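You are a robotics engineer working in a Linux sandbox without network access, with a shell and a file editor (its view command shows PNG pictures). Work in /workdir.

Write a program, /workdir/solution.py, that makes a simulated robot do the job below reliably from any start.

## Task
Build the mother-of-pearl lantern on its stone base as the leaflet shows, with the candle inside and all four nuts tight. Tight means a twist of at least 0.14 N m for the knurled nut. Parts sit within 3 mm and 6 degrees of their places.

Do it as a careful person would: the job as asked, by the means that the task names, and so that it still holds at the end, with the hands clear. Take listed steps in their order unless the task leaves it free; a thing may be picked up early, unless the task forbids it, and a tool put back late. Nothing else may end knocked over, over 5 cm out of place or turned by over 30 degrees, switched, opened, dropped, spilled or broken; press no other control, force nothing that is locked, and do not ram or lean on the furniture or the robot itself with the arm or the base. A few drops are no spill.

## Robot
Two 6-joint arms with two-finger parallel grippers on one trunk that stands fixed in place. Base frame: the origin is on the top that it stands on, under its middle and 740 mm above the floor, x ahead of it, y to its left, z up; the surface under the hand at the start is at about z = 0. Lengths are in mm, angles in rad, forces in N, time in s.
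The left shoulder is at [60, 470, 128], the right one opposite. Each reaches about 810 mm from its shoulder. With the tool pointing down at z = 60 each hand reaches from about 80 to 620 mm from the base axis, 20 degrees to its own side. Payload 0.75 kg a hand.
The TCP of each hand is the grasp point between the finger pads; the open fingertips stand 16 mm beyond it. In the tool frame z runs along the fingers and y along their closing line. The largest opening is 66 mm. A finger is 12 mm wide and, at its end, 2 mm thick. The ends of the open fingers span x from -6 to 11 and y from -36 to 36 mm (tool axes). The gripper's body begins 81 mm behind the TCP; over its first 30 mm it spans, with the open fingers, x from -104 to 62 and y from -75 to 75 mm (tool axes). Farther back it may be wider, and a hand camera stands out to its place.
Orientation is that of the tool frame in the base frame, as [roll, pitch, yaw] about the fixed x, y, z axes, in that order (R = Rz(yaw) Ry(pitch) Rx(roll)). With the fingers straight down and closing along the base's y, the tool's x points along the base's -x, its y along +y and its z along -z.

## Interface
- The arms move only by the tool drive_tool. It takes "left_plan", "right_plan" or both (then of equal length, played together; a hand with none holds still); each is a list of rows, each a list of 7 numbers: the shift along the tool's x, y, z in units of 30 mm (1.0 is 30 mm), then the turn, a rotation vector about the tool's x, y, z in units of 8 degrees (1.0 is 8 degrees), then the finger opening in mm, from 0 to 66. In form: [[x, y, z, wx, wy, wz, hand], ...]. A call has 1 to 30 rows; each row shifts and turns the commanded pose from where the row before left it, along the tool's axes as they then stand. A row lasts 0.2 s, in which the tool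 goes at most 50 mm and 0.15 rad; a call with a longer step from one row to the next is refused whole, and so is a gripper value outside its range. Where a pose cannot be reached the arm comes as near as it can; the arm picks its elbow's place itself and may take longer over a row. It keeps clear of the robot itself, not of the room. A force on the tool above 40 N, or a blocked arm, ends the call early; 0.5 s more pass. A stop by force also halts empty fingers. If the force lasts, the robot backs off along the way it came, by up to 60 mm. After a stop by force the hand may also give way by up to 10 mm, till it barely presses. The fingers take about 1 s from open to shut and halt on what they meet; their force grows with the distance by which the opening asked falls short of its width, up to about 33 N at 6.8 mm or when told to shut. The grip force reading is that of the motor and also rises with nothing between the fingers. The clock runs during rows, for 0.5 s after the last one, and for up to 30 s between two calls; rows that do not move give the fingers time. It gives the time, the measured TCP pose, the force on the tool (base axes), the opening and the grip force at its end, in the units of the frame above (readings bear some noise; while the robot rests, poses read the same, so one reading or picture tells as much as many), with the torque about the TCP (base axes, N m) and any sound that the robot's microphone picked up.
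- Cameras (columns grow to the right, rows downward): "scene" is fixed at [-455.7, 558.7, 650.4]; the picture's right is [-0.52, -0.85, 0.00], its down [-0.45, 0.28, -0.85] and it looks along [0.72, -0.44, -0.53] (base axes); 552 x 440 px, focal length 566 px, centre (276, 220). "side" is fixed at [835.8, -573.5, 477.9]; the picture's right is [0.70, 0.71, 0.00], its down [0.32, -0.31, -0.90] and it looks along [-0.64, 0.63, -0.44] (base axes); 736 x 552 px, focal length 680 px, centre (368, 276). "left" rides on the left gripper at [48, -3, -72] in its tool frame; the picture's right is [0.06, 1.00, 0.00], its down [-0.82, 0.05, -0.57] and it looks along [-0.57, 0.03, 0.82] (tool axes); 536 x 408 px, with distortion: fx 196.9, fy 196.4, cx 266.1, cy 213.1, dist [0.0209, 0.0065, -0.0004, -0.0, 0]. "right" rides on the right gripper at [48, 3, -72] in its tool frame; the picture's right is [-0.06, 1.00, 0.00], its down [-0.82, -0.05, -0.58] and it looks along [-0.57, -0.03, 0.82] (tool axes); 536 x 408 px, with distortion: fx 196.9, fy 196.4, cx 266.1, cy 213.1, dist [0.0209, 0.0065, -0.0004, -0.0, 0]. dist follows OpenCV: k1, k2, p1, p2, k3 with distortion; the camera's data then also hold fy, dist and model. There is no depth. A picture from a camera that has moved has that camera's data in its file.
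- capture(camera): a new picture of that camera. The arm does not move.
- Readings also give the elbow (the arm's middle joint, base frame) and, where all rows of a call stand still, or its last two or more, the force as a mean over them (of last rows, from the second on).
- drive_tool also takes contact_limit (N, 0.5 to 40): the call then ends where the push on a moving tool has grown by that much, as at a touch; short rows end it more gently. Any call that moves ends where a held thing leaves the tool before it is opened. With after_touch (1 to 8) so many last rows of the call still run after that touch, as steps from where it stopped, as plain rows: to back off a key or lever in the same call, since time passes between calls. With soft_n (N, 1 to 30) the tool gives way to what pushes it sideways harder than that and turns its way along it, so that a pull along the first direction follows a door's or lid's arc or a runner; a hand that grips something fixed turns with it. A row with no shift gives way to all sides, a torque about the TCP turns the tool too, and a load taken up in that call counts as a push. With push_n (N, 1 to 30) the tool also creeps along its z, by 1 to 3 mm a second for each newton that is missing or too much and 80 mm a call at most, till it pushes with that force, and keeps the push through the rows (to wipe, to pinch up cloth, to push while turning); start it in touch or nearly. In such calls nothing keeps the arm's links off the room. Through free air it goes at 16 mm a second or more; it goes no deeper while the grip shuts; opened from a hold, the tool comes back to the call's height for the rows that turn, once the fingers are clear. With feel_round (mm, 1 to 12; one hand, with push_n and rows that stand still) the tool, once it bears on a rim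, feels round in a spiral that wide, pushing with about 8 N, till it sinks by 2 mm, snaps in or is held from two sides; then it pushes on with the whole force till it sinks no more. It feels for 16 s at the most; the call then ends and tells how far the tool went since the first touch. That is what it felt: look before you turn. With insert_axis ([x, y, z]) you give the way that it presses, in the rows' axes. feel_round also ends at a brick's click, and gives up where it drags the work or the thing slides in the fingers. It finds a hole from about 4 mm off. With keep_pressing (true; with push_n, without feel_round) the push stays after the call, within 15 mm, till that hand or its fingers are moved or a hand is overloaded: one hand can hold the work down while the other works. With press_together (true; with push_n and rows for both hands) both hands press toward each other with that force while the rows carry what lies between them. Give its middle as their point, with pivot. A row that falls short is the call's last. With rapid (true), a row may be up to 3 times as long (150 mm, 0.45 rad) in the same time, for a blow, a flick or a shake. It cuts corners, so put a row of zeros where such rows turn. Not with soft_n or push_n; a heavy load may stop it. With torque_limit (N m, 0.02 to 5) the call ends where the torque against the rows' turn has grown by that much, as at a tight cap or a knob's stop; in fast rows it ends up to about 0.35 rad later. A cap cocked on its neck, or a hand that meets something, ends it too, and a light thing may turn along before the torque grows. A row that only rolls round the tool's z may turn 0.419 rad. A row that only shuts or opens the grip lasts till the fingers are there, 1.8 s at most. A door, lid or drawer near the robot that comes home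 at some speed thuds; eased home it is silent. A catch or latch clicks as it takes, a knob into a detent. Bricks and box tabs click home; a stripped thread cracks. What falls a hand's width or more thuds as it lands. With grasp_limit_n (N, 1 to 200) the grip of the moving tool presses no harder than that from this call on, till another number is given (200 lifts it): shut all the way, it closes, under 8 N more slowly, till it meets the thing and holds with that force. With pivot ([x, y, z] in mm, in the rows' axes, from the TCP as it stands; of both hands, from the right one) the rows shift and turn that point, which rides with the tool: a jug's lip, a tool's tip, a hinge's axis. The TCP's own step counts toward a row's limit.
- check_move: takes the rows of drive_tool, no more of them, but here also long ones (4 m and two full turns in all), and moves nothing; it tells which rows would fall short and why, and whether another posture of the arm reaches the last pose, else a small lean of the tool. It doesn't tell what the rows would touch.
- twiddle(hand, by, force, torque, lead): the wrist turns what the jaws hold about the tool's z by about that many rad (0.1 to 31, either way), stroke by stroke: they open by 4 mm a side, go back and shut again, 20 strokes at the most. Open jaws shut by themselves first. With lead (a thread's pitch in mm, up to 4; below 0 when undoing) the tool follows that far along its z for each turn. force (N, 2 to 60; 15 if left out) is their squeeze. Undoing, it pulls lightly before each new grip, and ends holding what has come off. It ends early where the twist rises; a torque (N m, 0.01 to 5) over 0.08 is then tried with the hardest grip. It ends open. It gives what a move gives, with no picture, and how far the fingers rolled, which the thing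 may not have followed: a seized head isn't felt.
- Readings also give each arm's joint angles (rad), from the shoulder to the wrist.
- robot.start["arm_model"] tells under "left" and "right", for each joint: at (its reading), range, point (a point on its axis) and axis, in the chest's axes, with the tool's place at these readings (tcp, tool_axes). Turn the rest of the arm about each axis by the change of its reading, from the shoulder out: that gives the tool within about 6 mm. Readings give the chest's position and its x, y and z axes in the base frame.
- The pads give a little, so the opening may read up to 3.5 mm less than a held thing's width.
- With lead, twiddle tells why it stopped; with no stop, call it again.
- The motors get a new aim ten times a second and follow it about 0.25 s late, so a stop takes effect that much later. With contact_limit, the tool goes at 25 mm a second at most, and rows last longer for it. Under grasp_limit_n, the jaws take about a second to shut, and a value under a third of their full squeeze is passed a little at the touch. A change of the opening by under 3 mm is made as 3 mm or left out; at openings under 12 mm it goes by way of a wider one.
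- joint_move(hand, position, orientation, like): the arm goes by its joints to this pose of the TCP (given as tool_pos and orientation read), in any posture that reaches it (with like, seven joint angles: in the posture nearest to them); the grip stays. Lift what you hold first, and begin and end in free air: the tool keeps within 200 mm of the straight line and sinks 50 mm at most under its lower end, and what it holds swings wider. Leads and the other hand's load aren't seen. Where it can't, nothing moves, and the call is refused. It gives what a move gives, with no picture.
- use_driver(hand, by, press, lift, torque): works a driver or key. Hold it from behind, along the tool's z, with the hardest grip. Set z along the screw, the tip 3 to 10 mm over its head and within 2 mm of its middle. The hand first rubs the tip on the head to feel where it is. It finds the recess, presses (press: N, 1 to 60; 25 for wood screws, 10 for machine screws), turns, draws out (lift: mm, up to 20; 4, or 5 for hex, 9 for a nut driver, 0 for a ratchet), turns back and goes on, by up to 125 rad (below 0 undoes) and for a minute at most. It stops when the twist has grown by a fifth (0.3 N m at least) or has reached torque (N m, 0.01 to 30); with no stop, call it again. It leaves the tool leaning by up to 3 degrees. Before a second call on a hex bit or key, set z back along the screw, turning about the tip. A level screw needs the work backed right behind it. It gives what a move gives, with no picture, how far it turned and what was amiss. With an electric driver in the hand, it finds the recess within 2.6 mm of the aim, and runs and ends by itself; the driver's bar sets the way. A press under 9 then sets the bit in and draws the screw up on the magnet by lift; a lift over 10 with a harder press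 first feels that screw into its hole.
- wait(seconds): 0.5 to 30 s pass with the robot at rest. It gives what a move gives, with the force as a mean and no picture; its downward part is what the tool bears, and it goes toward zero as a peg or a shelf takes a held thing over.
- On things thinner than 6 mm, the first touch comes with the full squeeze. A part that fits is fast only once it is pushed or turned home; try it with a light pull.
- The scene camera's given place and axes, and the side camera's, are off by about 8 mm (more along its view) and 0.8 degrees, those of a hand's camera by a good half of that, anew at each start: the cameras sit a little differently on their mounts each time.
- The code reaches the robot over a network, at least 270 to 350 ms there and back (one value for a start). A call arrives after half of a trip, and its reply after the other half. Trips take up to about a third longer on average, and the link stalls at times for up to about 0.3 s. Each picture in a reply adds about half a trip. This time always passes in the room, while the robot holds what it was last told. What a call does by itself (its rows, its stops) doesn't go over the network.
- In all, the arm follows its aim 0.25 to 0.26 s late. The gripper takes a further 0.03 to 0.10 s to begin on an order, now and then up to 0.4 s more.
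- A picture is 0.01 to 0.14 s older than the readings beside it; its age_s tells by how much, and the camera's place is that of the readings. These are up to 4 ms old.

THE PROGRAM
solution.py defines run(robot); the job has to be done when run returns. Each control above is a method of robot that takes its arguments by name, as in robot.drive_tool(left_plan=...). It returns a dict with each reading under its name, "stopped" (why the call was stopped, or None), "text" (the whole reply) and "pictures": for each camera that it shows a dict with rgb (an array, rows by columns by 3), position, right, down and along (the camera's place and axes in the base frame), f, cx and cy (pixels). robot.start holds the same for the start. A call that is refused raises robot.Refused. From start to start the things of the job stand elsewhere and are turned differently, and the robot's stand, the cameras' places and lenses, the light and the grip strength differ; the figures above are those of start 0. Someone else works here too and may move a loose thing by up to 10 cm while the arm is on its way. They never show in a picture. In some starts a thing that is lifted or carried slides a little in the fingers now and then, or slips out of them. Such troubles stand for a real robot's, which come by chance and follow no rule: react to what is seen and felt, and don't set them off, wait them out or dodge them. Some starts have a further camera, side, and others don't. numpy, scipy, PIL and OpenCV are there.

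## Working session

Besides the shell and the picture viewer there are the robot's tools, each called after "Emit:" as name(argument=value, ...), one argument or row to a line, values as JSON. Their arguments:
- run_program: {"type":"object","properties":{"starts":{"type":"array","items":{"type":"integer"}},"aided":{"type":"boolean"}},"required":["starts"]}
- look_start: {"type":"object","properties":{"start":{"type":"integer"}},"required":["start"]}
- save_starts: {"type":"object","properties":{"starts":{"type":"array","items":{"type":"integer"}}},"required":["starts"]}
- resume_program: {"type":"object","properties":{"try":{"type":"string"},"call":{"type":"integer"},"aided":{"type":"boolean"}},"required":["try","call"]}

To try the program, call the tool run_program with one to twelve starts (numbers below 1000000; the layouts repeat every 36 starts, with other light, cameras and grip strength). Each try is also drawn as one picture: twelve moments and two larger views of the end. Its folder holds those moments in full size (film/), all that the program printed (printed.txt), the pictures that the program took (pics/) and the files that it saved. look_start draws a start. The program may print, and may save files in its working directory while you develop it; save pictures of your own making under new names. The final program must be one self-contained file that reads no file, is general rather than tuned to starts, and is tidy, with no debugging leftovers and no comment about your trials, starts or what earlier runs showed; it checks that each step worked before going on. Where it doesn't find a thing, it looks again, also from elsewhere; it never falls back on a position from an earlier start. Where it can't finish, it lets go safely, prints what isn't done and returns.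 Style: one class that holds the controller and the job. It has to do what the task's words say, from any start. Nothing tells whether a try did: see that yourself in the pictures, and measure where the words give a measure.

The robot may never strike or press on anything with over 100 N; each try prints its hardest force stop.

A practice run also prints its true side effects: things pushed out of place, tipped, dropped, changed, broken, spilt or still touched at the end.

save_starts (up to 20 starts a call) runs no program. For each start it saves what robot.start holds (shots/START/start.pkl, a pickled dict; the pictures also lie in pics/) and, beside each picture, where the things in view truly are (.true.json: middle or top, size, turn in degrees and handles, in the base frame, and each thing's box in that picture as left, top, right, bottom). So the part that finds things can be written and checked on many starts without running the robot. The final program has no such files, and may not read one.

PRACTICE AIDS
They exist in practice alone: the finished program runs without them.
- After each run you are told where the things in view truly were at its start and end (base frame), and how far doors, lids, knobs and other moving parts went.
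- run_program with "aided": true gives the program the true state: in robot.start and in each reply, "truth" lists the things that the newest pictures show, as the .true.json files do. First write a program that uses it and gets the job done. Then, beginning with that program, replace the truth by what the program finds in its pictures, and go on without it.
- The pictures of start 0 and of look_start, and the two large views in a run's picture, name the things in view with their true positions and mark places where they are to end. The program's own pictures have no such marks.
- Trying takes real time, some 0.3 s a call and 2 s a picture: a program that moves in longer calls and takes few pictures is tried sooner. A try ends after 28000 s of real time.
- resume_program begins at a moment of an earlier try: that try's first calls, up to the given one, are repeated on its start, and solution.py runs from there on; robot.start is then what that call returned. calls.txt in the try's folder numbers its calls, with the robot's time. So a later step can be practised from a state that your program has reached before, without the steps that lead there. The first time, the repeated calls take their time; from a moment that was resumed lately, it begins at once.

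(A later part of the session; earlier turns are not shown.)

```bash
cd /workdir; cat src/d_filter.py src/e_seeing.py
```

```text
# ---------------------------------------------------------------- the robot and its job

MOUNT, OFFSET, FLEX, WANDER = slice(0, 6), slice(6, 12), slice(12, 18), slice(18, 24)
ARM_SPREAD = np.r_[[5.0] * 3, [0.6 * DEG] * 3, np.array([0.6, 1.0, 1.5, 2.5, 2.5, 2.5]) * DEG,
                   np.array([0, 2.0, 3.5, 12.0, 12.0, 0]) * DEG, np.array([0.6, 0.8, 1.0, 1.5, 1.5, 1.5]) * 1e-3]
PATIENCE = 40  # steps without progress before the job is given up; a setback counts three
Trouble = RuntimeError  # raised by a step that did not work


class LanternBuilder:
    """Controls both arms and builds the lantern."""

    def __init__(self, robot):
        self.robot = robot
        self.reading = robot.start
        self.rng = np.random.default_rng(0)
        self.covariance = np.zeros((0, 0))
        self.bodies, self.stands, self.setbacks = [], [], 0
        self.arms = {side: self.new_arm(side) for side in SHOULDERS}
        for kind in LOOKS:
            for _ in PARTS[kind].seats if kind in PARTS else [None]:
                self.new_body(kind)
        self.base = self.all("base")[0]
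        for kind, (held, _, _) in RACKS.items():
            for part, slot in zip(self.all(held), rack_slots(kind)):
                part.parent, part.local = self.all(kind)[0], slot
                self.covariance[part.states, part.states] = np.square([0.5, 0.5, 0.1, 0.5 * DEG, 0.3 * DEG, 0.5 * DEG])

    # ---- what is known about the arms and the things

    def new_states(self, spread):
        first = len(self.covariance)
        self.covariance = np.pad(self.covariance, (0, len(spread)))
        states = np.arange(first, first + len(spread))
        self.covariance[states, states] = np.square(spread)
        return states

    def new_arm(self, side):
        joints = self.read_joints(side)
        return Record(name=side, kind="arm", side=side, states=self.new_states(ARM_SPREAD), errors=np.zeros(len(ARM_SPREAD)),
                      joints=joints, looked_from=joints, opening=66.0, grip=66.0, held=None, parked=False, clear_above=0.0,
                      aim=None, way=np.zeros(6), leads=LEADS.copy(), lead_doubt=np.array([LEAD_SPREAD ** 2] * 6),
                      travelled=[], mount=CAMERA_MOUNTS[side])

    def new_body(self, kind):
        self.bodies.append(Record(name=f"{kind} {len(self.all(kind)) + 1}", kind=kind, form=SHAPES[kind], parent=None, local=None,
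                                  states=self.new_states(np.zeros(6)), share=None, seat=None, last=None, width=0, gate=0.0,
                                  rank=0, regrip=False, handled=0, tried=[], slack=False))

    def read_joints(self, side):
        return np.delete(self.reading[side + "_joint angles"], 2) * JOINT_SIGNS[side]

    @staticmethod
    def joint_errors(arm, joints):
        return arm.errors[OFFSET] + arm.errors[WANDER] + arm.errors[FLEX] * gravity_load(chain(arm.side, joints))

    def hand_pose(self, arm, joints):
        return chain(arm.side, joints + self.joint_errors(arm, joints))[6]

    def pose(self, thing):
        """The true pose of a hand or a body, as far as it is known."""
        if thing is None:
            return np.eye(4)
        if thing.kind == "arm":
            return self.hand_pose(thing, thing.joints)
        return self.pose(thing.parent) @ thing.local

    def camera(self, arm):
        return self.pose(arm) @ arm.mount @ motion(arm.errors[MOUNT])

    def sensitivity(self, thing):
        """How a hand or a body moves with each of the filter's states."""
        rows = np.zeros((6, len(self.covariance)))
        if thing is not None and thing.kind == "arm":
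            frames = chain(thing.side, thing.joints)
            rows[:, thing.states[OFFSET]] = rows[:, thing.states[WANDER]] = twists = joint_twists(frames)
            rows[:, thing.states[FLEX]] = twists * gravity_load(frames)
        elif thing is not None:
            rows += self.sensitivity(thing.parent)
            rows[:, thing.states] = adjoint(self.pose(thing))
        return rows

    def locate(self, body, parent, pose, spread, axes=None):
        """Starts a body's estimate afresh; the spread (mm and degrees) is along the axes of a given pose."""
        body.parent, body.local = parent, inv(self.pose(parent)) @ pose
        self.covariance[body.states, :] = self.covariance[:, body.states] = 0
        self.loosen(body, spread, axes)

    def loosen(self, body, spread, axes=None):
        pose = self.pose(body)
        axes = shift(*carry(pose, body.form.centre)) if axes is None else axes
        root = adjoint(inv(pose) @ axes) * np.multiply(spread, [1, 1, 1, DEG, DEG, DEG])
        self.covariance[np.ix_(body.states, body.states)] += root @ root.T

    def known(self):
        return [body for body in self.bodies
                if body.local is not None and (body.parent is None or getattr(body.parent, "local", 0) is not None)]

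    def belief(self):
        return (self.covariance.copy(), [arm.errors for arm in self.arms.values()],
                [(body.parent, body.local) for body in self.bodies])

    def believe(self, belief, correction=None):
        """Goes back to an earlier belief, with a correction of all states."""
        self.covariance = belief[0].copy()
        correction = np.zeros(len(self.covariance)) if correction is None else correction
        for arm, errors in zip(self.arms.values(), belief[1]):
            arm.errors = errors + correction[arm.states]
        for body, (parent, local) in zip(self.bodies, belief[2]):
            body.parent, body.local = parent, None if local is None else local @ motion(correction[body.states])

    def age(self, arm):
        """Forgets the arm's passing errors as it moves on."""
        keep = 0.95 * np.exp(-norm(arm.joints - arm.looked_from) / 0.6)
        states = arm.states[WANDER]
        arm.errors = np.r_[arm.errors[:WANDER.start], keep * arm.errors[WANDER]]
        self.covariance[states, :] *= keep
        self.covariance[:, states] *= keep
        self.covariance[states, states] += (1 - keep ** 2) * ARM_SPREAD[WANDER] ** 2
        arm.looked_from = arm.joints

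    # ---- seeing

    @staticmethod
    def fingers(arm, opening=None):
        """The fingers, as bodies that ride on the hand."""
        half = (arm.opening if opening is None else opening) / 2
        return [Record(kind="finger", form=form, parent=arm, local=shift(y=sign * half)) for sign, form in FINGERS.items()]

    def other(self, arm):
        return next(other for other in self.arms.values() if other is not arm)

    def limb(self, arm):
        """An arm from its elbow on, as bodies."""
        forearm = Record(kind="forearm", form=FOREARM_SHAPE, parent=None, local=chain(arm.side, arm.joints)[3])
        return [forearm, Record(kind="palm", form=PALM, parent=arm, local=shift())] + self.fingers(arm)

    def in_sight(self, view):
        return self.known() + self.limb(self.other(view.arm)) + self.fingers(view.arm)

    def scene(self, view, bodies):
        to_camera = inv(self.camera(view.arm))
        return [(body.form, to_camera @ self.pose(body)) for body in bodies]

    def measure(self, view, bodies, roots):
        """The bodies' visible edges, their candidates in the picture and how they move with the estimate."""
        samples = [edge_samples(view, form, pose) for form, pose in self.scene(view, bodies)]
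        owner = np.repeat(np.arange(len(bodies)), [len(sample[0]) for sample in samples])
        points, places, normals, weights, plays = (np.concatenate(column) for column in zip(*samples))
        depth, material = cast(view, np.vstack([places, places - 2 * normals, places + 2 * normals]),
                               self.scene(view, self.in_sight(view)))
        depth, sides = depth.reshape(3, -1), material.reshape(3, -1)[1:]
        seen = (depth[0] > points[:, 2] - 1) & (depth[1:].min(0) > points[:, 2] - 25)
        if weights[seen].sum() < 3:
            return None
        owner, points, places, normals, weights = (a[seen] for a in (owner, points, places, normals, weights))
        pull = normals * view.focal / points[:, 2:]
        pull = np.c_[pull, -(pull * points[:, :2]).sum(1) / points[:, 2]]
        gain = np.c_[np.einsum("ni,nik->nk", np.c_[pull, np.cross(points, pull)], roots[owner]), (pull * plays[seen]).sum(1)]
        spread = float(np.percentile(norm(gain, axis=1), 90))
        return Record(owner=owner, places=places, normals=normals, sides=sides[:, seen], weights=weights, gain=gain, spread=spread)

    def fit(self, view, bodies, least=0.25):
        """Corrects the estimate by the bodies' edges, if enough of them are found.

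        Gives the share of the expected edges that was found, or None where too few are in view.
        """
        arm, before = view.arm, self.belief()
        camera = self.camera(arm)
        own = self.sensitivity(arm)
        own[:, arm.states[MOUNT]] = adjoint(camera)
        relative = np.vstack([adjoint(inv(camera)) @ (self.sensitivity(arm if body.kind == "finger" else body) - own)
                              for body in bodies])
        sizes, ways = np.linalg.eigh(relative @ self.covariance @ relative.T)
        sizes, ways = np.sqrt(sizes[sizes > 1e-9]), ways[:, sizes > 1e-9]
        roots, spill = (ways * sizes).reshape(len(bodies), 6, -1), self.covariance @ relative.T @ ways / sizes
        guess = np.zeros(len(sizes) + 1)
        for body in bodies:
            body.share = None
        for attempt in range(4):
            edges = self.measure(view, bodies, roots)
            if edges is None:
                self.believe(before)
                return None
            reach = min(int(3 * edges.spread) + 3, 36) if attempt == 0 else 4
            edges.offsets, edges.merits = edge_candidates(view, edges.places, edges.normals, edges.sides, reach)
            edges.offsets += (edges.gain[:, :-1] @ guess[:-1])[:, None]
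            match = (settle_edges(edges, guess, np.geomspace(1.5, 0.7, 6)) if attempt
                     else match_edges(edges, edges.spread, self.rng))
            moved, guess = abs(edges.gain @ (match.guess - guess)).max(), match.guess
            self.believe(before, spill @ guess[:-1])
            if moved < 1.2:
                break
        support = match.support / np.array([body.form.contrast for body in bodies])[edges.owner]
        share = edges.weights @ support / edges.weights.sum()
        for index, body in enumerate(bodies):
            weights = edges.weights * (edges.owner == index)
            body.share = weights @ support / weights.sum() if weights.sum() > 3 else None
        self.trace(view, bodies, edges, match, share)  # DEV
        if share < least:
            self.believe(before)
        else:
            self.covariance -= spill @ (np.eye(len(sizes)) - inv(match.certainty)[:-1, :-1]) @ spill.T
            self.covariance = (self.covariance + self.covariance.T) / 2
        return share


    def all(self, kind):
        return [body for body in self.bodies if body.kind == kind]

    def group(self, body):
        """A body with all that stands in it."""
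        return [body] + [child for child in self.bodies if child.parent is body]

    def note_at(self, body, station, pose, spread):
        """Notes a thing as resting at a station: on the table, in a slot or in its seat."""
        body.seat, body.gate, body.rank = station.seat, station.gate, station.rank
        body.slack = body.kind == "nut" and station.seat is not None
        if body.slack:
            self.locate(body, self.base, self.place_of(station) @ shift(z=THREAD), [0.3, 0.3, 1.5, 0.5, 0.5, 0])
        elif station.parent:
            self.locate(body, station.parent, pose, [0.7, 0.7, spread, 0.5, 0.5, 1])
        else:
            is_round = len(LOOKS[body.kind][1]) == 1 and abs(pose[2, 2]) > 0.99
            self.locate(body, None, pose, [spread, spread, 0, 0, 0, 0 if is_round else spread * (0.7 + station.rank)])

    def lose(self, body):
        body.last = body.last if body.local is None else self.pose(body)
        body.parent, body.local, body.seat, body.slack = None, None, None, False

    def revisit(self, view):
        """Puts the estimate of an arm back to where it took a picture."""
        view.arm.joints, view.arm.opening = view.joints, view.opening
        self.age(view.arm)

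    def look(self, arm):
        """Takes a picture with a hand and corrects the estimate by all that is known in it."""
        picture = self.robot.capture(camera=arm.side)["pictures"][arm.side]
        view = develop(picture)
        view.arm, view.opening = arm, arm.opening
        view.joints = joints_for(arm.side, camera_pose(picture) @ inv(arm.mount))
        self.revisit(view)
        self.learn_leads(arm)
        arm.travelled = []
        self.fit(view, self.fingers(arm))
        if arm.held and arm.held.kind in PLATES:
            self.fit(view, [arm.held])
        elif arm.held:
            self.fit_held(view, arm.held)
        for body in self.known():
            if body.parent is None:
                self.loosen(body, [0.1, 0.1, 0, 0, 0, 0.03])
                self.fit(view, self.group(body))
        if self.other(arm).held:
            self.fit_held(view, self.other(arm).held)
        self.keep(view)  # DEV
        return view

    def fit_held(self, view, part):
        """Follows a part that may have slid between the fingers."""
        before, fits = self.belief(), []
        for slide, swing in ((1.0, 1.5), (5, 8)):
            self.believe(before)
            self.loosen(part, [slide, 0.1, slide, 0.2, swing, 0.2], self.pose(part.parent))
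            fits.append((self.fit(view, [part]) or 0, self.belief()))
        part.share, best = fits[1] if fits[1][0] > 1.25 * fits[0][0] else fits[0]
        self.believe(best)

    def sightings(self, views, body, rank, rest):
        """The places on the table where a thing, resting in a given way, best explains what is left of some pictures.

        An outline tells little of how a post or a thing on its side is turned, so there is a list of places for each turn.
        """
        found, on_side = [], abs(rest[2, 2]) < 0.99
        members = [(body.form, shift())] + [(child.form, child.local) for child in self.group(body)[1:]]
        turns = np.array(range(0, 360, 30) if on_side else LOOKS[body.kind][1]) * DEG
        if body.last is not None and body.kind not in PARTS:
            turns = step_of(body.last)[5] + np.arange(-40, 41, 20) * DEG
        sides = (-740, 740) if self.base.local is None else (self.middle() - TABLE_SIDE, self.middle() + TABLE_SIDE)
        for view in views:
            self.revisit(view)
            search = Record(members=members, telling=LOOKS[body.kind][0], to_camera=inv(self.camera(view.arm)), sides=sides,
                            corners=np.vstack([carry(slot, form.corners) for form, slot in members]))
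            search.evidence, search.free = unexplained(view, self.scene(view, self.in_sight(view)))
            found += [(worth, pose, view) for worth, pose in best_poses(view, search, rest, turns) if worth > 0.25]
            if sum(worth > 0.7 for worth, _, _ in found) > 1:
                break
        found.sort(key=lambda sighting: -sighting[0])
        turns = turns_about_z(12) if on_side else turns_about_z(36)[:9 if body.kind == "post" else 1]
        return [[Record(station=self.station(body, None, pose @ inv(rest) @ turn @ rest, None, rank=rank), view=view)
                 for _, pose, view in found[:2 if len(turns) > 1 else 5]] for turn in turns]

    def hideouts(self, part):
        """The free seats and slots right under the place where a part was last, and that place, if it may be stuck there."""
        if part.kind not in PARTS or part.last is None or self.base.local is None:
            return []
        stations = [station for station in self.free_seats(part, None, leans=(0,)) + self.free_slots(part, None)
                    if norm((self.place_of(station) - part.last)[:2, 3]) < 20]
        return stations + [self.station(part, station.parent, inv(self.pose(station.parent)) @ part.last, None, station.gate)
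                           for station in stations[:1] if 5 < (part.last - self.place_of(station))[2, 3] < station.gate - 8]

    def discover(self, views, body):
        """Finds a thing in some pictures, at that one of its likely places which their edges bear out best."""
        now, guesses = [(arm, arm.joints, arm.opening) for arm in self.arms.values()], []
        if views:
            guesses += [[Record(station=station, view=views[0])] for station in self.hideouts(body)]
            for rank, rest in RESTS[body.kind][:1 if body.last is None else None]:
                guesses += self.sightings(views, body, rank, rest)
        before, best = self.belief(), None
        for alike in guesses:
            for guess in alike:
                self.believe(before)
                self.note_at(body, guess.station, self.place_of(guess.station), 1 if guess.station.parent else 6)
                shares = []
                for view in [guess.view] + [view for view in views if view is not guess.view]:
                    self.revisit(view)
                    shares.append(self.fit(view, [body] if body.parent else self.group(body)))
                merit = np.median([share for share in shares if share is not None] or [0])
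                if merit > 0.3 and (body.parent or (shares[0] or 0) > 0.3):
                    if not best or merit > best.merit:
                        best = Record(merit=merit, station=guess.station, belief=self.belief())
                        self.note("discover", body.name, self.pose(body)[:3, 3].round(), self.pose(body)[:3, 2].round(2), "rank", body.rank, [round(float(s), 2) for s in shares if s])  # DEV
                    break
        if best:
            self.note_at(body, best.station, self.place_of(best.station), 0)
        else:
            body.seat, body.slack = None, False
        self.believe(best.belief if best else before)
        for arm, joints, opening in now:
            arm.joints, arm.opening = joints, opening
        return bool(best)

    def look_from(self, arm, tool):
        """The view from a pose, as a list that is empty if the hand does not get there."""
        try:
            self.call_on(arm)
            self.travel(arm, tool, 66)
        except Trouble as trouble:
            print(f"A view is left out: {trouble}.")
            return []
        return [self.look(arm)]

    def survey(self, again=False):
        """Looks over the whole table with both hands, from other poses each time, and finds what is not known."""
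        views = []
        for arm in self.arms.values():
            for place in SURVEY:
                place = place + again * self.rng.uniform([-50, 0, 0, -5, -60], [0, 15, 20, 5, 60])
                views += self.look_from(arm, outward_pose(arm.side, *place))
        for body in self.bodies:
            if body.local is None:
                self.discover(views, body)

    def vantage(self, arm, point, asides, dips, distances, rate, rooms):
        """The best rated pose from which a hand's camera looks at a point and that keeps some (pack, room) pairs clear."""
        homeward, options = np.arctan2(*(point[:2] - SHOULDERS[arm.side][:2])[::-1]), []
        for aside, dip, distance, roll in itertools.product(asides, dips, distances, range(0, 360, 30)):
            sight = shift(*point) @ spin(2, homeward + aside * DEG) @ spin(1, (90 + dip) * DEG)
            tool = sight @ spin(2, roll * DEG) @ shift(z=-distance) @ spin(1, 18 * DEG) @ shift(*-arm.mount[:3, 3])
            joints = joints_for(arm.side, tool)
            if np.minimum(joints - JOINT_LOW, JOINT_HIGH - joints).min() > 0.15:
                options.append((rate(distance, sight[:3, 2]) + 25 * norm(joints[3:] - arm.joints[3:]), tool, joints))
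        hand = self.hand(arm, [66])
        for _, tool, joints in sorted(options, key=lambda option: option[0]):
            if (carry(tool, hand.corners)[:, 2].min() > 45 and self.leeway(arm, joints, hand, 15) >= 15
                    and all(clearance(hand, tool, world, room) >= room for world, room in rooms)):
                return tool
        return None

    def inspect(self, body, distance):
        """Views of a thing's place from up to three sides, from about some distance."""
        point = carry(body.last if body.local is None else self.pose(body), body.form.centre)
        if body.local is None and not self.hideouts(body):
            point[2] = min(point[2], body.form.radius)
        arm = min(self.arms.values(), key=lambda arm: norm(point[:2] - SHOULDERS[arm.side][:2]))
        rooms, views = [(self.obstacles(), 25)], []
        for aside in (-75, 0, 75):
            tool = self.vantage(arm, point, aside + np.array([-30, 0, 30]), (45, 60, 75), distance * np.array([1, 1.2, 1.5, 1.9, 2.4]),
                                lambda away, sight: 2 * away + 100 * abs(sight[2] + 0.87), rooms)
            views += [] if tool is None else self.look_from(arm, tool)
        return views

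    def find_again(self, body):
        """Looks for a lost thing around its last place, and then everywhere; a close look tells how a part rests."""
        if body.last is None or not self.discover(self.inspect(body, 280), body):
            self.survey(again=True)
        if body.local is not None and body.kind in PARTS:
            last, views = body.last, self.inspect(body, 130 + body.form.radius)
            if views:
                self.lose(body)
                self.discover(views, body)
                body.last = last
        if body.local is None:
            raise Trouble(f"the {body.kind} is not to be seen")
```

```bash
cd /workdir; cat src/f_motion.py src/g_planning.py
```

```text
    # ---- moving

    def order(self, name, arm, **arguments):
        """One call of the robot for an arm; gives why it was stopped, if it was."""
        try:
            self.reading = getattr(self.robot, name)(**arguments)
        except self.robot.Refused as refusal:
            return f"refused, {refusal}"
        arm.joints, arm.travelled = self.read_joints(arm.side), []
        arm.opening = self.reading[arm.side + "_opening"]
        return self.reading["stopped"] or ("out of reach" if "out of reach" in self.reading["text"] else None)

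    @staticmethod
    def command_for(arm, joints):
        aim = joints + (arm.leads * lead_terms(arm.side, joints, arm.way)).sum(1)
        aim[2] = max(aim[2], ELBOW_BEND + 0.12)
        return aim

    @staticmethod
    def learn_leads(arm):
        """Learns sag and friction from where the joints came to rest, of those that travelled one way at the end."""
        terms = lead_terms(arm.side, arm.joints, arm.way)
        for j in arm.travelled:
            doubt = arm.lead_doubt[j] + np.diag([0.5e-3, 0, 0.4e-3, 0]) ** 2
            gain = doubt @ terms[j] / (terms[j] @ doubt @ terms[j] + 2.5e-3 ** 2)
            arm.leads[j] += gain * np.clip(arm.aim[j] - arm.joints[j] - arm.leads[j] @ terms[j], -8e-3, 8e-3)
            arm.lead_doubt[j] = doubt - np.outer(gain, terms[j] @ doubt)

    def restate(self, arm):
        """Sets the arm's command outright; a long series of rows lets it drift."""
        tool = chain(arm.side, arm.aim)[6]
        stopped = self.order("joint_move", arm, hand=arm.side, position=tool[:3, 3].tolist(),
                             orientation=Rotation.from_matrix(tool[:3, :3]).as_euler("xyz").tolist(),
                             like=np.insert(arm.aim * JOINT_SIGNS[arm.side], 2, 0).tolist())
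        if stopped:
            print(f"The {arm.side} arm did not take a new command: {stopped}")

    def take_over(self, arm, joints):
        """Gives an arm whose command is not known a new one."""
        arm.way = np.zeros(6)
        arm.aim = self.command_for(arm, joints)
        self.restate(arm)

    def check_hold(self, arm):
        """Notes a held part as lost if the fingers have closed on nothing."""
        part = arm.held
        if part and arm.opening < part.width / 2:
            arm.held, part.tried = None, []
            self.lose(part)
            raise Trouble(f"the {part.kind} slipped out of the fingers")

    def follow(self, arm, path, opening=None, learn=True):
        """Drives through joint readings, one a row, with the command led by what sag and friction take."""
        arm.grip = arm.grip if opening is None else float(opening)
        rows, last, start = [], arm.joints, arm.joints
        for joints in path:
            moved = abs(joints - last) > 1e-3
            arm.way, last = np.where(moved, np.sign(joints - last), arm.way), np.where(moved, joints, last)
            aim = self.command_for(arm, joints)
            poses = [chain(arm.side, between)[6]
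                     for between in np.linspace(arm.aim, aim, int(stride_between(arm.side, arm.aim, aim) / 31) + 2)]
            rows += [[*(step_of(inv(a) @ b) / ([30] * 3 + [8 * DEG] * 3)).tolist(), arm.grip] for a, b in zip(poses, poses[1:])]
            arm.aim = aim
        for first in range(0, len(rows), 30):
            stopped = self.order("drive_tool", arm, **{arm.side + "_plan": rows[first:first + 30]})
            if stopped:
                self.note("STOP", stopped, self.pose(arm)[:3, 3].round())  # DEV
                self.take_over(arm, arm.joints)
                self.set_grip(arm, arm.grip)
            self.check_hold(arm)
            if stopped:
                raise Trouble(f"the {arm.side} arm was stopped: {stopped}")
        self.tally(arm, start, path, learn)  # DEV
        if learn:
            arm.travelled = np.flatnonzero((arm.joints - ([start] * 5 + list(path))[-6]) * arm.way > 3e-3)

    def relax(self, arm):
        """Takes the lead for friction off the command, so that the arm rests without strain."""
        arm.way = np.zeros(6)
        self.follow(arm, [arm.joints], learn=False)

    def set_grip(self, arm, opening):
        arm.grip = float(opening)
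        self.order("drive_tool", arm, **{arm.side + "_plan": [[0.0] * 6 + [arm.grip]] * 2})

    def joints_to(self, arm, tool):
        """The joint readings at which the hand truly has a pose."""
        joints = joints_for(arm.side, tool)
        return joints - self.joint_errors(arm, joints - self.joint_errors(arm, joints))

    def glide(self, arm, tool, stride=10, learn=True):
        """Moves the hand straight to a pose, slowing down toward its end."""
        start = self.pose(arm)
        step = step_of(inv(start) @ tool)
        count = int(1.5 * max(norm(step[:3]), 220 * norm(step[3:])) / stride) + 2
        shares = np.sin(np.arange(1, count + 1) / count * np.pi / 2)
        self.follow(arm, [self.joints_to(arm, start @ motion(share * step)) for share in shares], learn=learn)

    def wiggle(self, arm, tool, radius, twist):
        """Presses toward a pose while circling about it, wider and then narrower."""
        angles = np.arange(1, 29) * 2 * np.pi / 7
        sizes = np.sin(np.pi * (angles / angles[-1]) ** 1.4)
        around = [shift(*tool[:3, 3]) @ shift(size * radius * np.cos(angle), size * radius * np.sin(angle))
                  @ spin(2, size * twist * np.sin(0.7 * angle)) @ shift(*-tool[:3, 3]) for size, angle in zip(sizes, angles)]
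        self.follow(arm, [self.joints_to(arm, change @ tool) for change in around], learn=False)

    def middle(self):
        """Where the table's middle lies along y; till the stone base shows that, the house counts as near."""
        return 100.0 if self.base.local is None else self.base.local[1, 3]

    def obstacles(self, but=None, extra=()):
        room = [(FIXTURES, shift()), (WALL, shift(y=self.middle()))]
        return pack(room + [(body.form, self.pose(body)) for body in self.known() + list(extra) if body is not but])

    def hand(self, arm, openings, part=None):
        bodies = [finger for opening in openings for finger in self.fingers(arm, opening)] + [part]
        return pack([(PALM, shift())] + [(body.form, body.local) for body in bodies if body])

    def leeway(self, arm, joints, hand, enough):
        """How far the elbow keeps from the house, and the hand from where the robot guards the feet of its arms."""
        frames = chain(arm.side, joints)
        elbow = carry(frames[2], ELBOW_SHAPE.corners)[:, 1].min() - self.middle() - HOUSE - 12
        return clearance(hand, frames[6], GUARD_PACK, min(elbow, enough))

    def travel(self, arm, tool, opening=None):
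        """Moves the hand to a pose by the lowest way that keeps clear of all things, stepping aside if need be."""
        self.restate(arm)
        world, goal = self.obstacles(arm.held, self.limb(self.other(arm))), self.joints_to(arm, tool)
        hand = self.hand(arm, [max(arm.opening, opening or 0)], arm.held)

        def room(joints):
            pose = self.hand_pose(arm, joints)
            return clearance(hand, pose, world, self.leeway(arm, joints, hand, min(25, carry(pose, hand.corners)[:, 2].min())))

        ends, best = (room(arm.joints), room(goal)), None
        detours = sorted(itertools.product((0, 40, 90, 150, 220), repeat=2), key=sum)
        for aside, rises in itertools.product(((0, 0), (120, 0), (0, 90), (-80, 0)), detours):
            corners = [arm.joints, raised(arm.side, arm.joints, rises[0]), raised(arm.side, goal, rises[1]), goal]
            if any(aside):
                corners[2:2] = [raised(arm.side, corner, 0, *aside) for corner in corners[1:3]]
            path = np.vstack([arm.joints] + [np.linspace(a, b, int(stride_between(arm.side, a, b) / 7) + 2)[1:]
                                             for a, b in zip(corners, corners[1:]) if a is not b])
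            gone = 7 * np.arange(len(path))
            needs = np.minimum(20, np.minimum(ends[0] + 0.15 * gone, ends[1] + 0.15 * gone[::-1]) - 2)
            rooms, lack = np.zeros(len(path)), 0
            for index in np.argsort(np.arange(len(path)) % 4, kind="stable"):
                rooms[index] = room(path[index])
                lack = max(lack, (needs[index] - rooms[index]) / max(needs[index], 3))
                if best and lack >= best.lack:
                    break
            else:
                best = Record(path=path, rooms=rooms, lack=lack)
            if best.lack <= 0:
                break
        if best.lack > 0.7 or ends[1] < -4:
            raise Trouble(f"the {arm.side} hand has no free way")
        rows, index = [], 0
        while index < len(best.path) - 1:
            index += int(np.clip(min(best.rooms[index:index + 5].min() / 6, 1 + index, (len(best.path) - index) / 2), 1, 4))
            rows.append(best.path[index])
        self.follow(arm, rows, opening)

    def park(self, arm):
        if not arm.parked:
            self.travel(arm, outward_pose(arm.side, *PARKED))
            arm.parked = True

    def call_on(self, arm):
        """Clears the table for an arm."""
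        self.park(self.other(arm))
        arm.parked = False

    def watch(self, arm, depth):
        """Brings the free hand's camera to face the plate that an arm is about to lower by some depth."""
        helper, plate = self.other(arm), self.pose(arm.held)
        sweep = pack([(body.form, shift(z=-z) @ self.pose(body)) for body in self.limb(arm) for z in (0, depth)])
        tool = self.vantage(helper, plate[:3, 3], range(-45, 46, 15), (15, 30, 45), (210, 250, 290, 330),
                            lambda away, sight: away / max(abs(sight @ plate[:3, 1]), 0.05), [(sweep, 45), (self.obstacles(), 25)])
        if tool is None:
            return []
        helper.parked = False
        self.travel(helper, tool, 66)
        return [helper]

    # ---- planning

    @staticmethod
    def station(part, parent, local, world, gate=0.0, seat=None, rank=0, lean=shift(), cost=0.0):
        """A place where a hand may take a part or leave it; the opening that leads there lies `gate` above it."""
        return Record(part=part, parent=parent, local=local, world=world, gate=gate, rise=max(gate + 14, 40 * (seat is None)),
                      seat=seat, rank=rank, lean=lean, cost=cost, holds={})

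    def place_of(self, station):
        """The pose of a station, in line with the parts that guide a part into it."""
        guides = self.all(PARTS[station.part.kind].guide) if station.parent is self.base else []
        slips = [guide.local[:2, 3] - PARTS[guide.kind].seats[guide.seat][:2, 3] for guide in guides
                 if guide.seat is not None and norm(guide.local[:2, 3] - station.local[:2, 3]) < 50]
        return self.pose(station.parent) @ shift(*np.mean(slips or [(0, 0)], 0)) @ station.local

    def is_free(self, parent, local, part):
        point = carry(self.pose(parent) @ local, part.form.centre)
        return all(norm(carry(self.pose(body), body.form.centre) - point) > 20 for body in self.known()
                   if body is not part and (body.kind == part.kind or body.kind in PLATES))

    def best_hold(self, arm, grasp, station):
        """The cheapest way for a grasp to serve a station, among the part's equal turns, or None."""
        rules, options, seated = PARTS[station.part.kind], [], station.seat is not None
        screwed = seated and station.part.kind == "nut"
        if screwed and (grasp.tool[2, 2] > -0.995 or norm(grasp.tool[:2, 3]) > 3.5):
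            return None
        place = self.place_of(station)
        for like in np.array(rules.likes) @ station.lean:
            tool = place @ like @ grasp.tool
            tries = sum(side == arm.side and norm(old[:3, 3] - tool[:3, 3]) + 80 * norm(old[:3, 2] - tool[:3, 2]) < 12
                        for side, old in station.part.tried)
            if tool[2, 2] < -0.45 + 0.1 * grasp.give and abs(tool[2, 1]) < 0.2 and tries < 2:
                joints = np.array([self.joints_to(arm, shift(z=z) @ tool) for z in (0, station.rise)])
                spare = np.minimum(joints - JOINT_LOW, JOINT_HIGH - joints).min(0)
                if spare.min() > -0.06 * grasp.give:
                    strain = np.maximum(1 - spare / [0.2, 0.2, 0.3, 0.3, 0.2, 0.3], 0) ** 2 @ [1, 1, 2, 1, 1, 1]
                    cost = station.cost + strain * (1 + 2 * screwed) + 0.3 * joints[0, 3] ** 2 + 0.12 * joints[0, 5] ** 2
                    options.append((cost + 2 * tries, like, tool, joints))
        best, hand = None, options and self.hand(arm, [grasp.width - 1, grasp.width + 10 if seated else grasp.opening])
        least = 1 - 2 * grasp.give
        for cost, like, tool, joints in sorted(options, key=lambda option: option[0]):
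            if best and cost >= best.cost:
                break
            if carry(tool, hand.corners)[:, 2].min() < least - 0.5 or (
                    tool[2, 2] > -0.9 and clearance(FOREARM_PACK, chain(arm.side, joints[0])[3], station.world, 15) < 15):
                continue
            leeway = min(self.leeway(arm, posture, hand, 8) for posture in joints)
            for drop in range(0, 1 + rules.drop * seated, 2):
                room = leeway
                for z in np.arange(drop, station.rise + 12, 12):
                    room = clearance(hand, shift(z=z) @ tool, station.world, room) if room > least else room
                roomy = cost + drop / 4
                total = roomy + (8 - room) ** 2 / 16 + 4 * (room <= 1)
                if room > least and (not best or total < best.cost):
                    best = Record(arm=arm, grasp=grasp, station=station, like=like, drop=drop, cost=total)
                if best and best.cost <= roomy:
                    break
        return best

    def hold_at(self, station, arm, grasp):
        if (arm.side, id(grasp)) not in station.holds:
            station.holds[arm.side, id(grasp)] = self.best_hold(arm, grasp, station)
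        return station.holds[arm.side, id(grasp)]

    def holds_at(self, station, awkward=False):
        kind = station.part.kind
        choice = TIPPING_GRASPS[kind] if station.rank else PARTS[kind].grasps + SPARE_GRASPS[kind] * awkward
        holds = (self.hold_at(station, arm, grasp) for arm in self.arms.values() for grasp in choice)
        return [hold for hold in holds if hold]

    def takes_of(self, parts, awkward=False):
        """The holds that take any of some parts; awkward ones use spare grasps, and may tip the part as they close."""
        takes = []
        for part in parts:
            world = self.obstacles(part)
            for tip in (0, -1, 1) if awkward and not part.rank else (0,):
                lean = shift(z=12) @ spin(0, tip * (4 if part.parent else 9) * DEG) @ shift(z=-12)
                takes += self.holds_at(self.station(part, None, self.pose(part), world, part.gate, None, part.rank, lean,
                                                    1.5 * abs(tip)), awkward)
        return takes

    def cheapest_move(self, takes, stations):
        """Of some holds that take a part, the cheapest that can also leave it at one of some stations.

        After setbacks chance has a say, so that the same move is not tried over and over.
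        """
        pairs = ((take, self.hold_at(station, take.arm, take.grasp)) for take in takes for station in stations)
        moves = [Record(take=take, leave=leave, cost=6 + take.grasp.cost + take.cost + leave.cost
                        + self.rng.uniform(0, max(self.setbacks - 1, 0))) for take, leave in pairs if leave]
        return min(moves, key=lambda move: move.cost, default=None)

    def free_seats(self, part, world, leans=(0, 2, 4, 6, 8)):
        """The seats that are open to a part; a nut may lean a little for a far rod."""
        rules = PARTS[part.kind]
        return [self.station(part, self.base, local, world, rules.gate, seat, 0, spin(1, -lean * DEG), lean * 0.75)
                for seat, local in enumerate(rules.seats) if self.is_free(self.base, local, part)
                for lean in (leans if part.kind == "nut" else (0,))]

    def free_slots(self, part, world, rank=0):
        """Where a plate or a post can wait: in a rack, and an upright plate also on a panel in the lantern."""
        rules, racks = PARTS["pane"], [rack for rack in self.known() if rack.kind in RACKS]
        places = [(self.base, rules.seats[panel.seat], rules.gate) for panel in self.all("panel")
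                  if panel.seat is not None and part.kind in PLATES and not rank]
        places += [(rack, slot @ ON_END[part.kind] if rank else slot, RACK_DEPTH) for rack in racks for slot in rack_slots(rack.kind)
                   if part.kind in (("post",) if rack.kind == "post rack" else PLATES)]
        return [self.station(part, parent, local, world, gate, rank=rank) for parent, local, gate in places
                if self.is_free(parent, local, part)]

    def crowded(self, part):
        """The obstacles as they will be once the lantern stands and the frame has left its stand."""
        return self.obstacles(part, [Record(kind="lantern", form=FINISHED, parent=self.base, local=shift()), *self.stands])

    def table_stops(self, part, rest, rank):
        """Places on the bare table that both hands reach, the handiest first, each with the part's turns."""
        world = self.crowded(part)
        probe = pack([(shape(prism(circle(4, count=4), 1, 60, ANY)), shift())])
        size = norm(carry(rest, part.form.corners)[:, :2], axis=1).max()
        spots = np.mgrid[60:470:20, -260:261:20].reshape(2, -1).T
        far = np.max([norm(spots - shoulder[:2], axis=1) for shoulder in SHOULDERS.values()], 0)
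        spots, far = spots[far < 650], far[far < 650]
        rooms = np.array([clearance(probe, shift(*spot), world, size + 60) for spot in spots]) - size
        merits = np.where(rooms > 8, rooms - np.maximum(far - 520, 0) / 2, -np.inf)
        while np.isfinite(merits.max()):
            spot = spots[merits.argmax()]
            merits[norm(spots - spot, axis=1) < 35] = -np.inf
            yield [self.station(part, None, shift(*spot) @ turn @ rest, world, rank=rank)
                   for turn in turns_about_z(12)[:12 if rank else max(12 // len(PARTS[part.kind].likes), 1)]]

    def stops(self, part, world, rank):
        """Batches of places where a part can wait in a posture of some rank."""
        rest = dict(RESTS[part.kind]).get(rank)
        if rest is None or part.kind in PLATES and not rank:
            return [[slot] for slot in self.free_slots(part, world, rank)]
        return list(itertools.islice(self.table_stops(part, rest, rank), 8 if rank else 26))

    def plan(self, part, takes):
        """The first move of the cheapest way from some holds to a free seat, by way of stops if need be."""
        world = self.obstacles(part)
        goals = self.free_seats(part, world)
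        best = None if part.regrip else self.cheapest_move(takes, goals)
        for rank in range(part.rank + 1):
            batches = [] if best and best.cost < 13 else self.stops(part, world, rank)
            for count, stops in enumerate(batches):
                if best and count > (12 if part.kind in PLATES else 2 if rank else 5):
                    break
                for stop in stops:
                    first = self.cheapest_move(takes, [stop])
                    onward = first and self.cheapest_move(self.holds_at(stop), goals)
                    if onward and (not best or first.cost + onward.cost < best.cost):
                        best = Record(take=first.take, leave=first.leave, cost=first.cost + onward.cost)
            if best:
                break
            goals = sum(batches[:8], [])
        return best

    def next_take(self, loose):
        """The move that brings one of some loose parts on. A seated pane may move on to a seat that no loose one gets to."""
        loose = [part for part in loose if part.parent is self.base] or loose
        stranded = [part for part in loose if not self.takes_of([part])]
        movable = [pane for pane in self.all("pane") if pane.kind == loose[0].kind and pane.seat is not None and pane.handled < 2]
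        for parts, awkward in ((stranded, True), (loose, False), (loose, True), (movable, False)):
            move = parts and self.plan(loose[0] if parts is movable else parts[0], self.takes_of(parts, awkward))
            if move:
                return move
        return None

    def next_leave(self, arm):
        """Where the held part can go with the grasp as it truly is; a little less room and reach will do for that."""
        part = arm.held
        hold = Record(arm=arm, cost=0, grasp=Record(tool=inv(part.local), width=part.width, opening=part.width + 14, cost=0, give=1))
        return self.plan(part, [hold]) or self.cheapest_move([hold], sum(self.stops(part, self.obstacles(part), part.rank), []))
```

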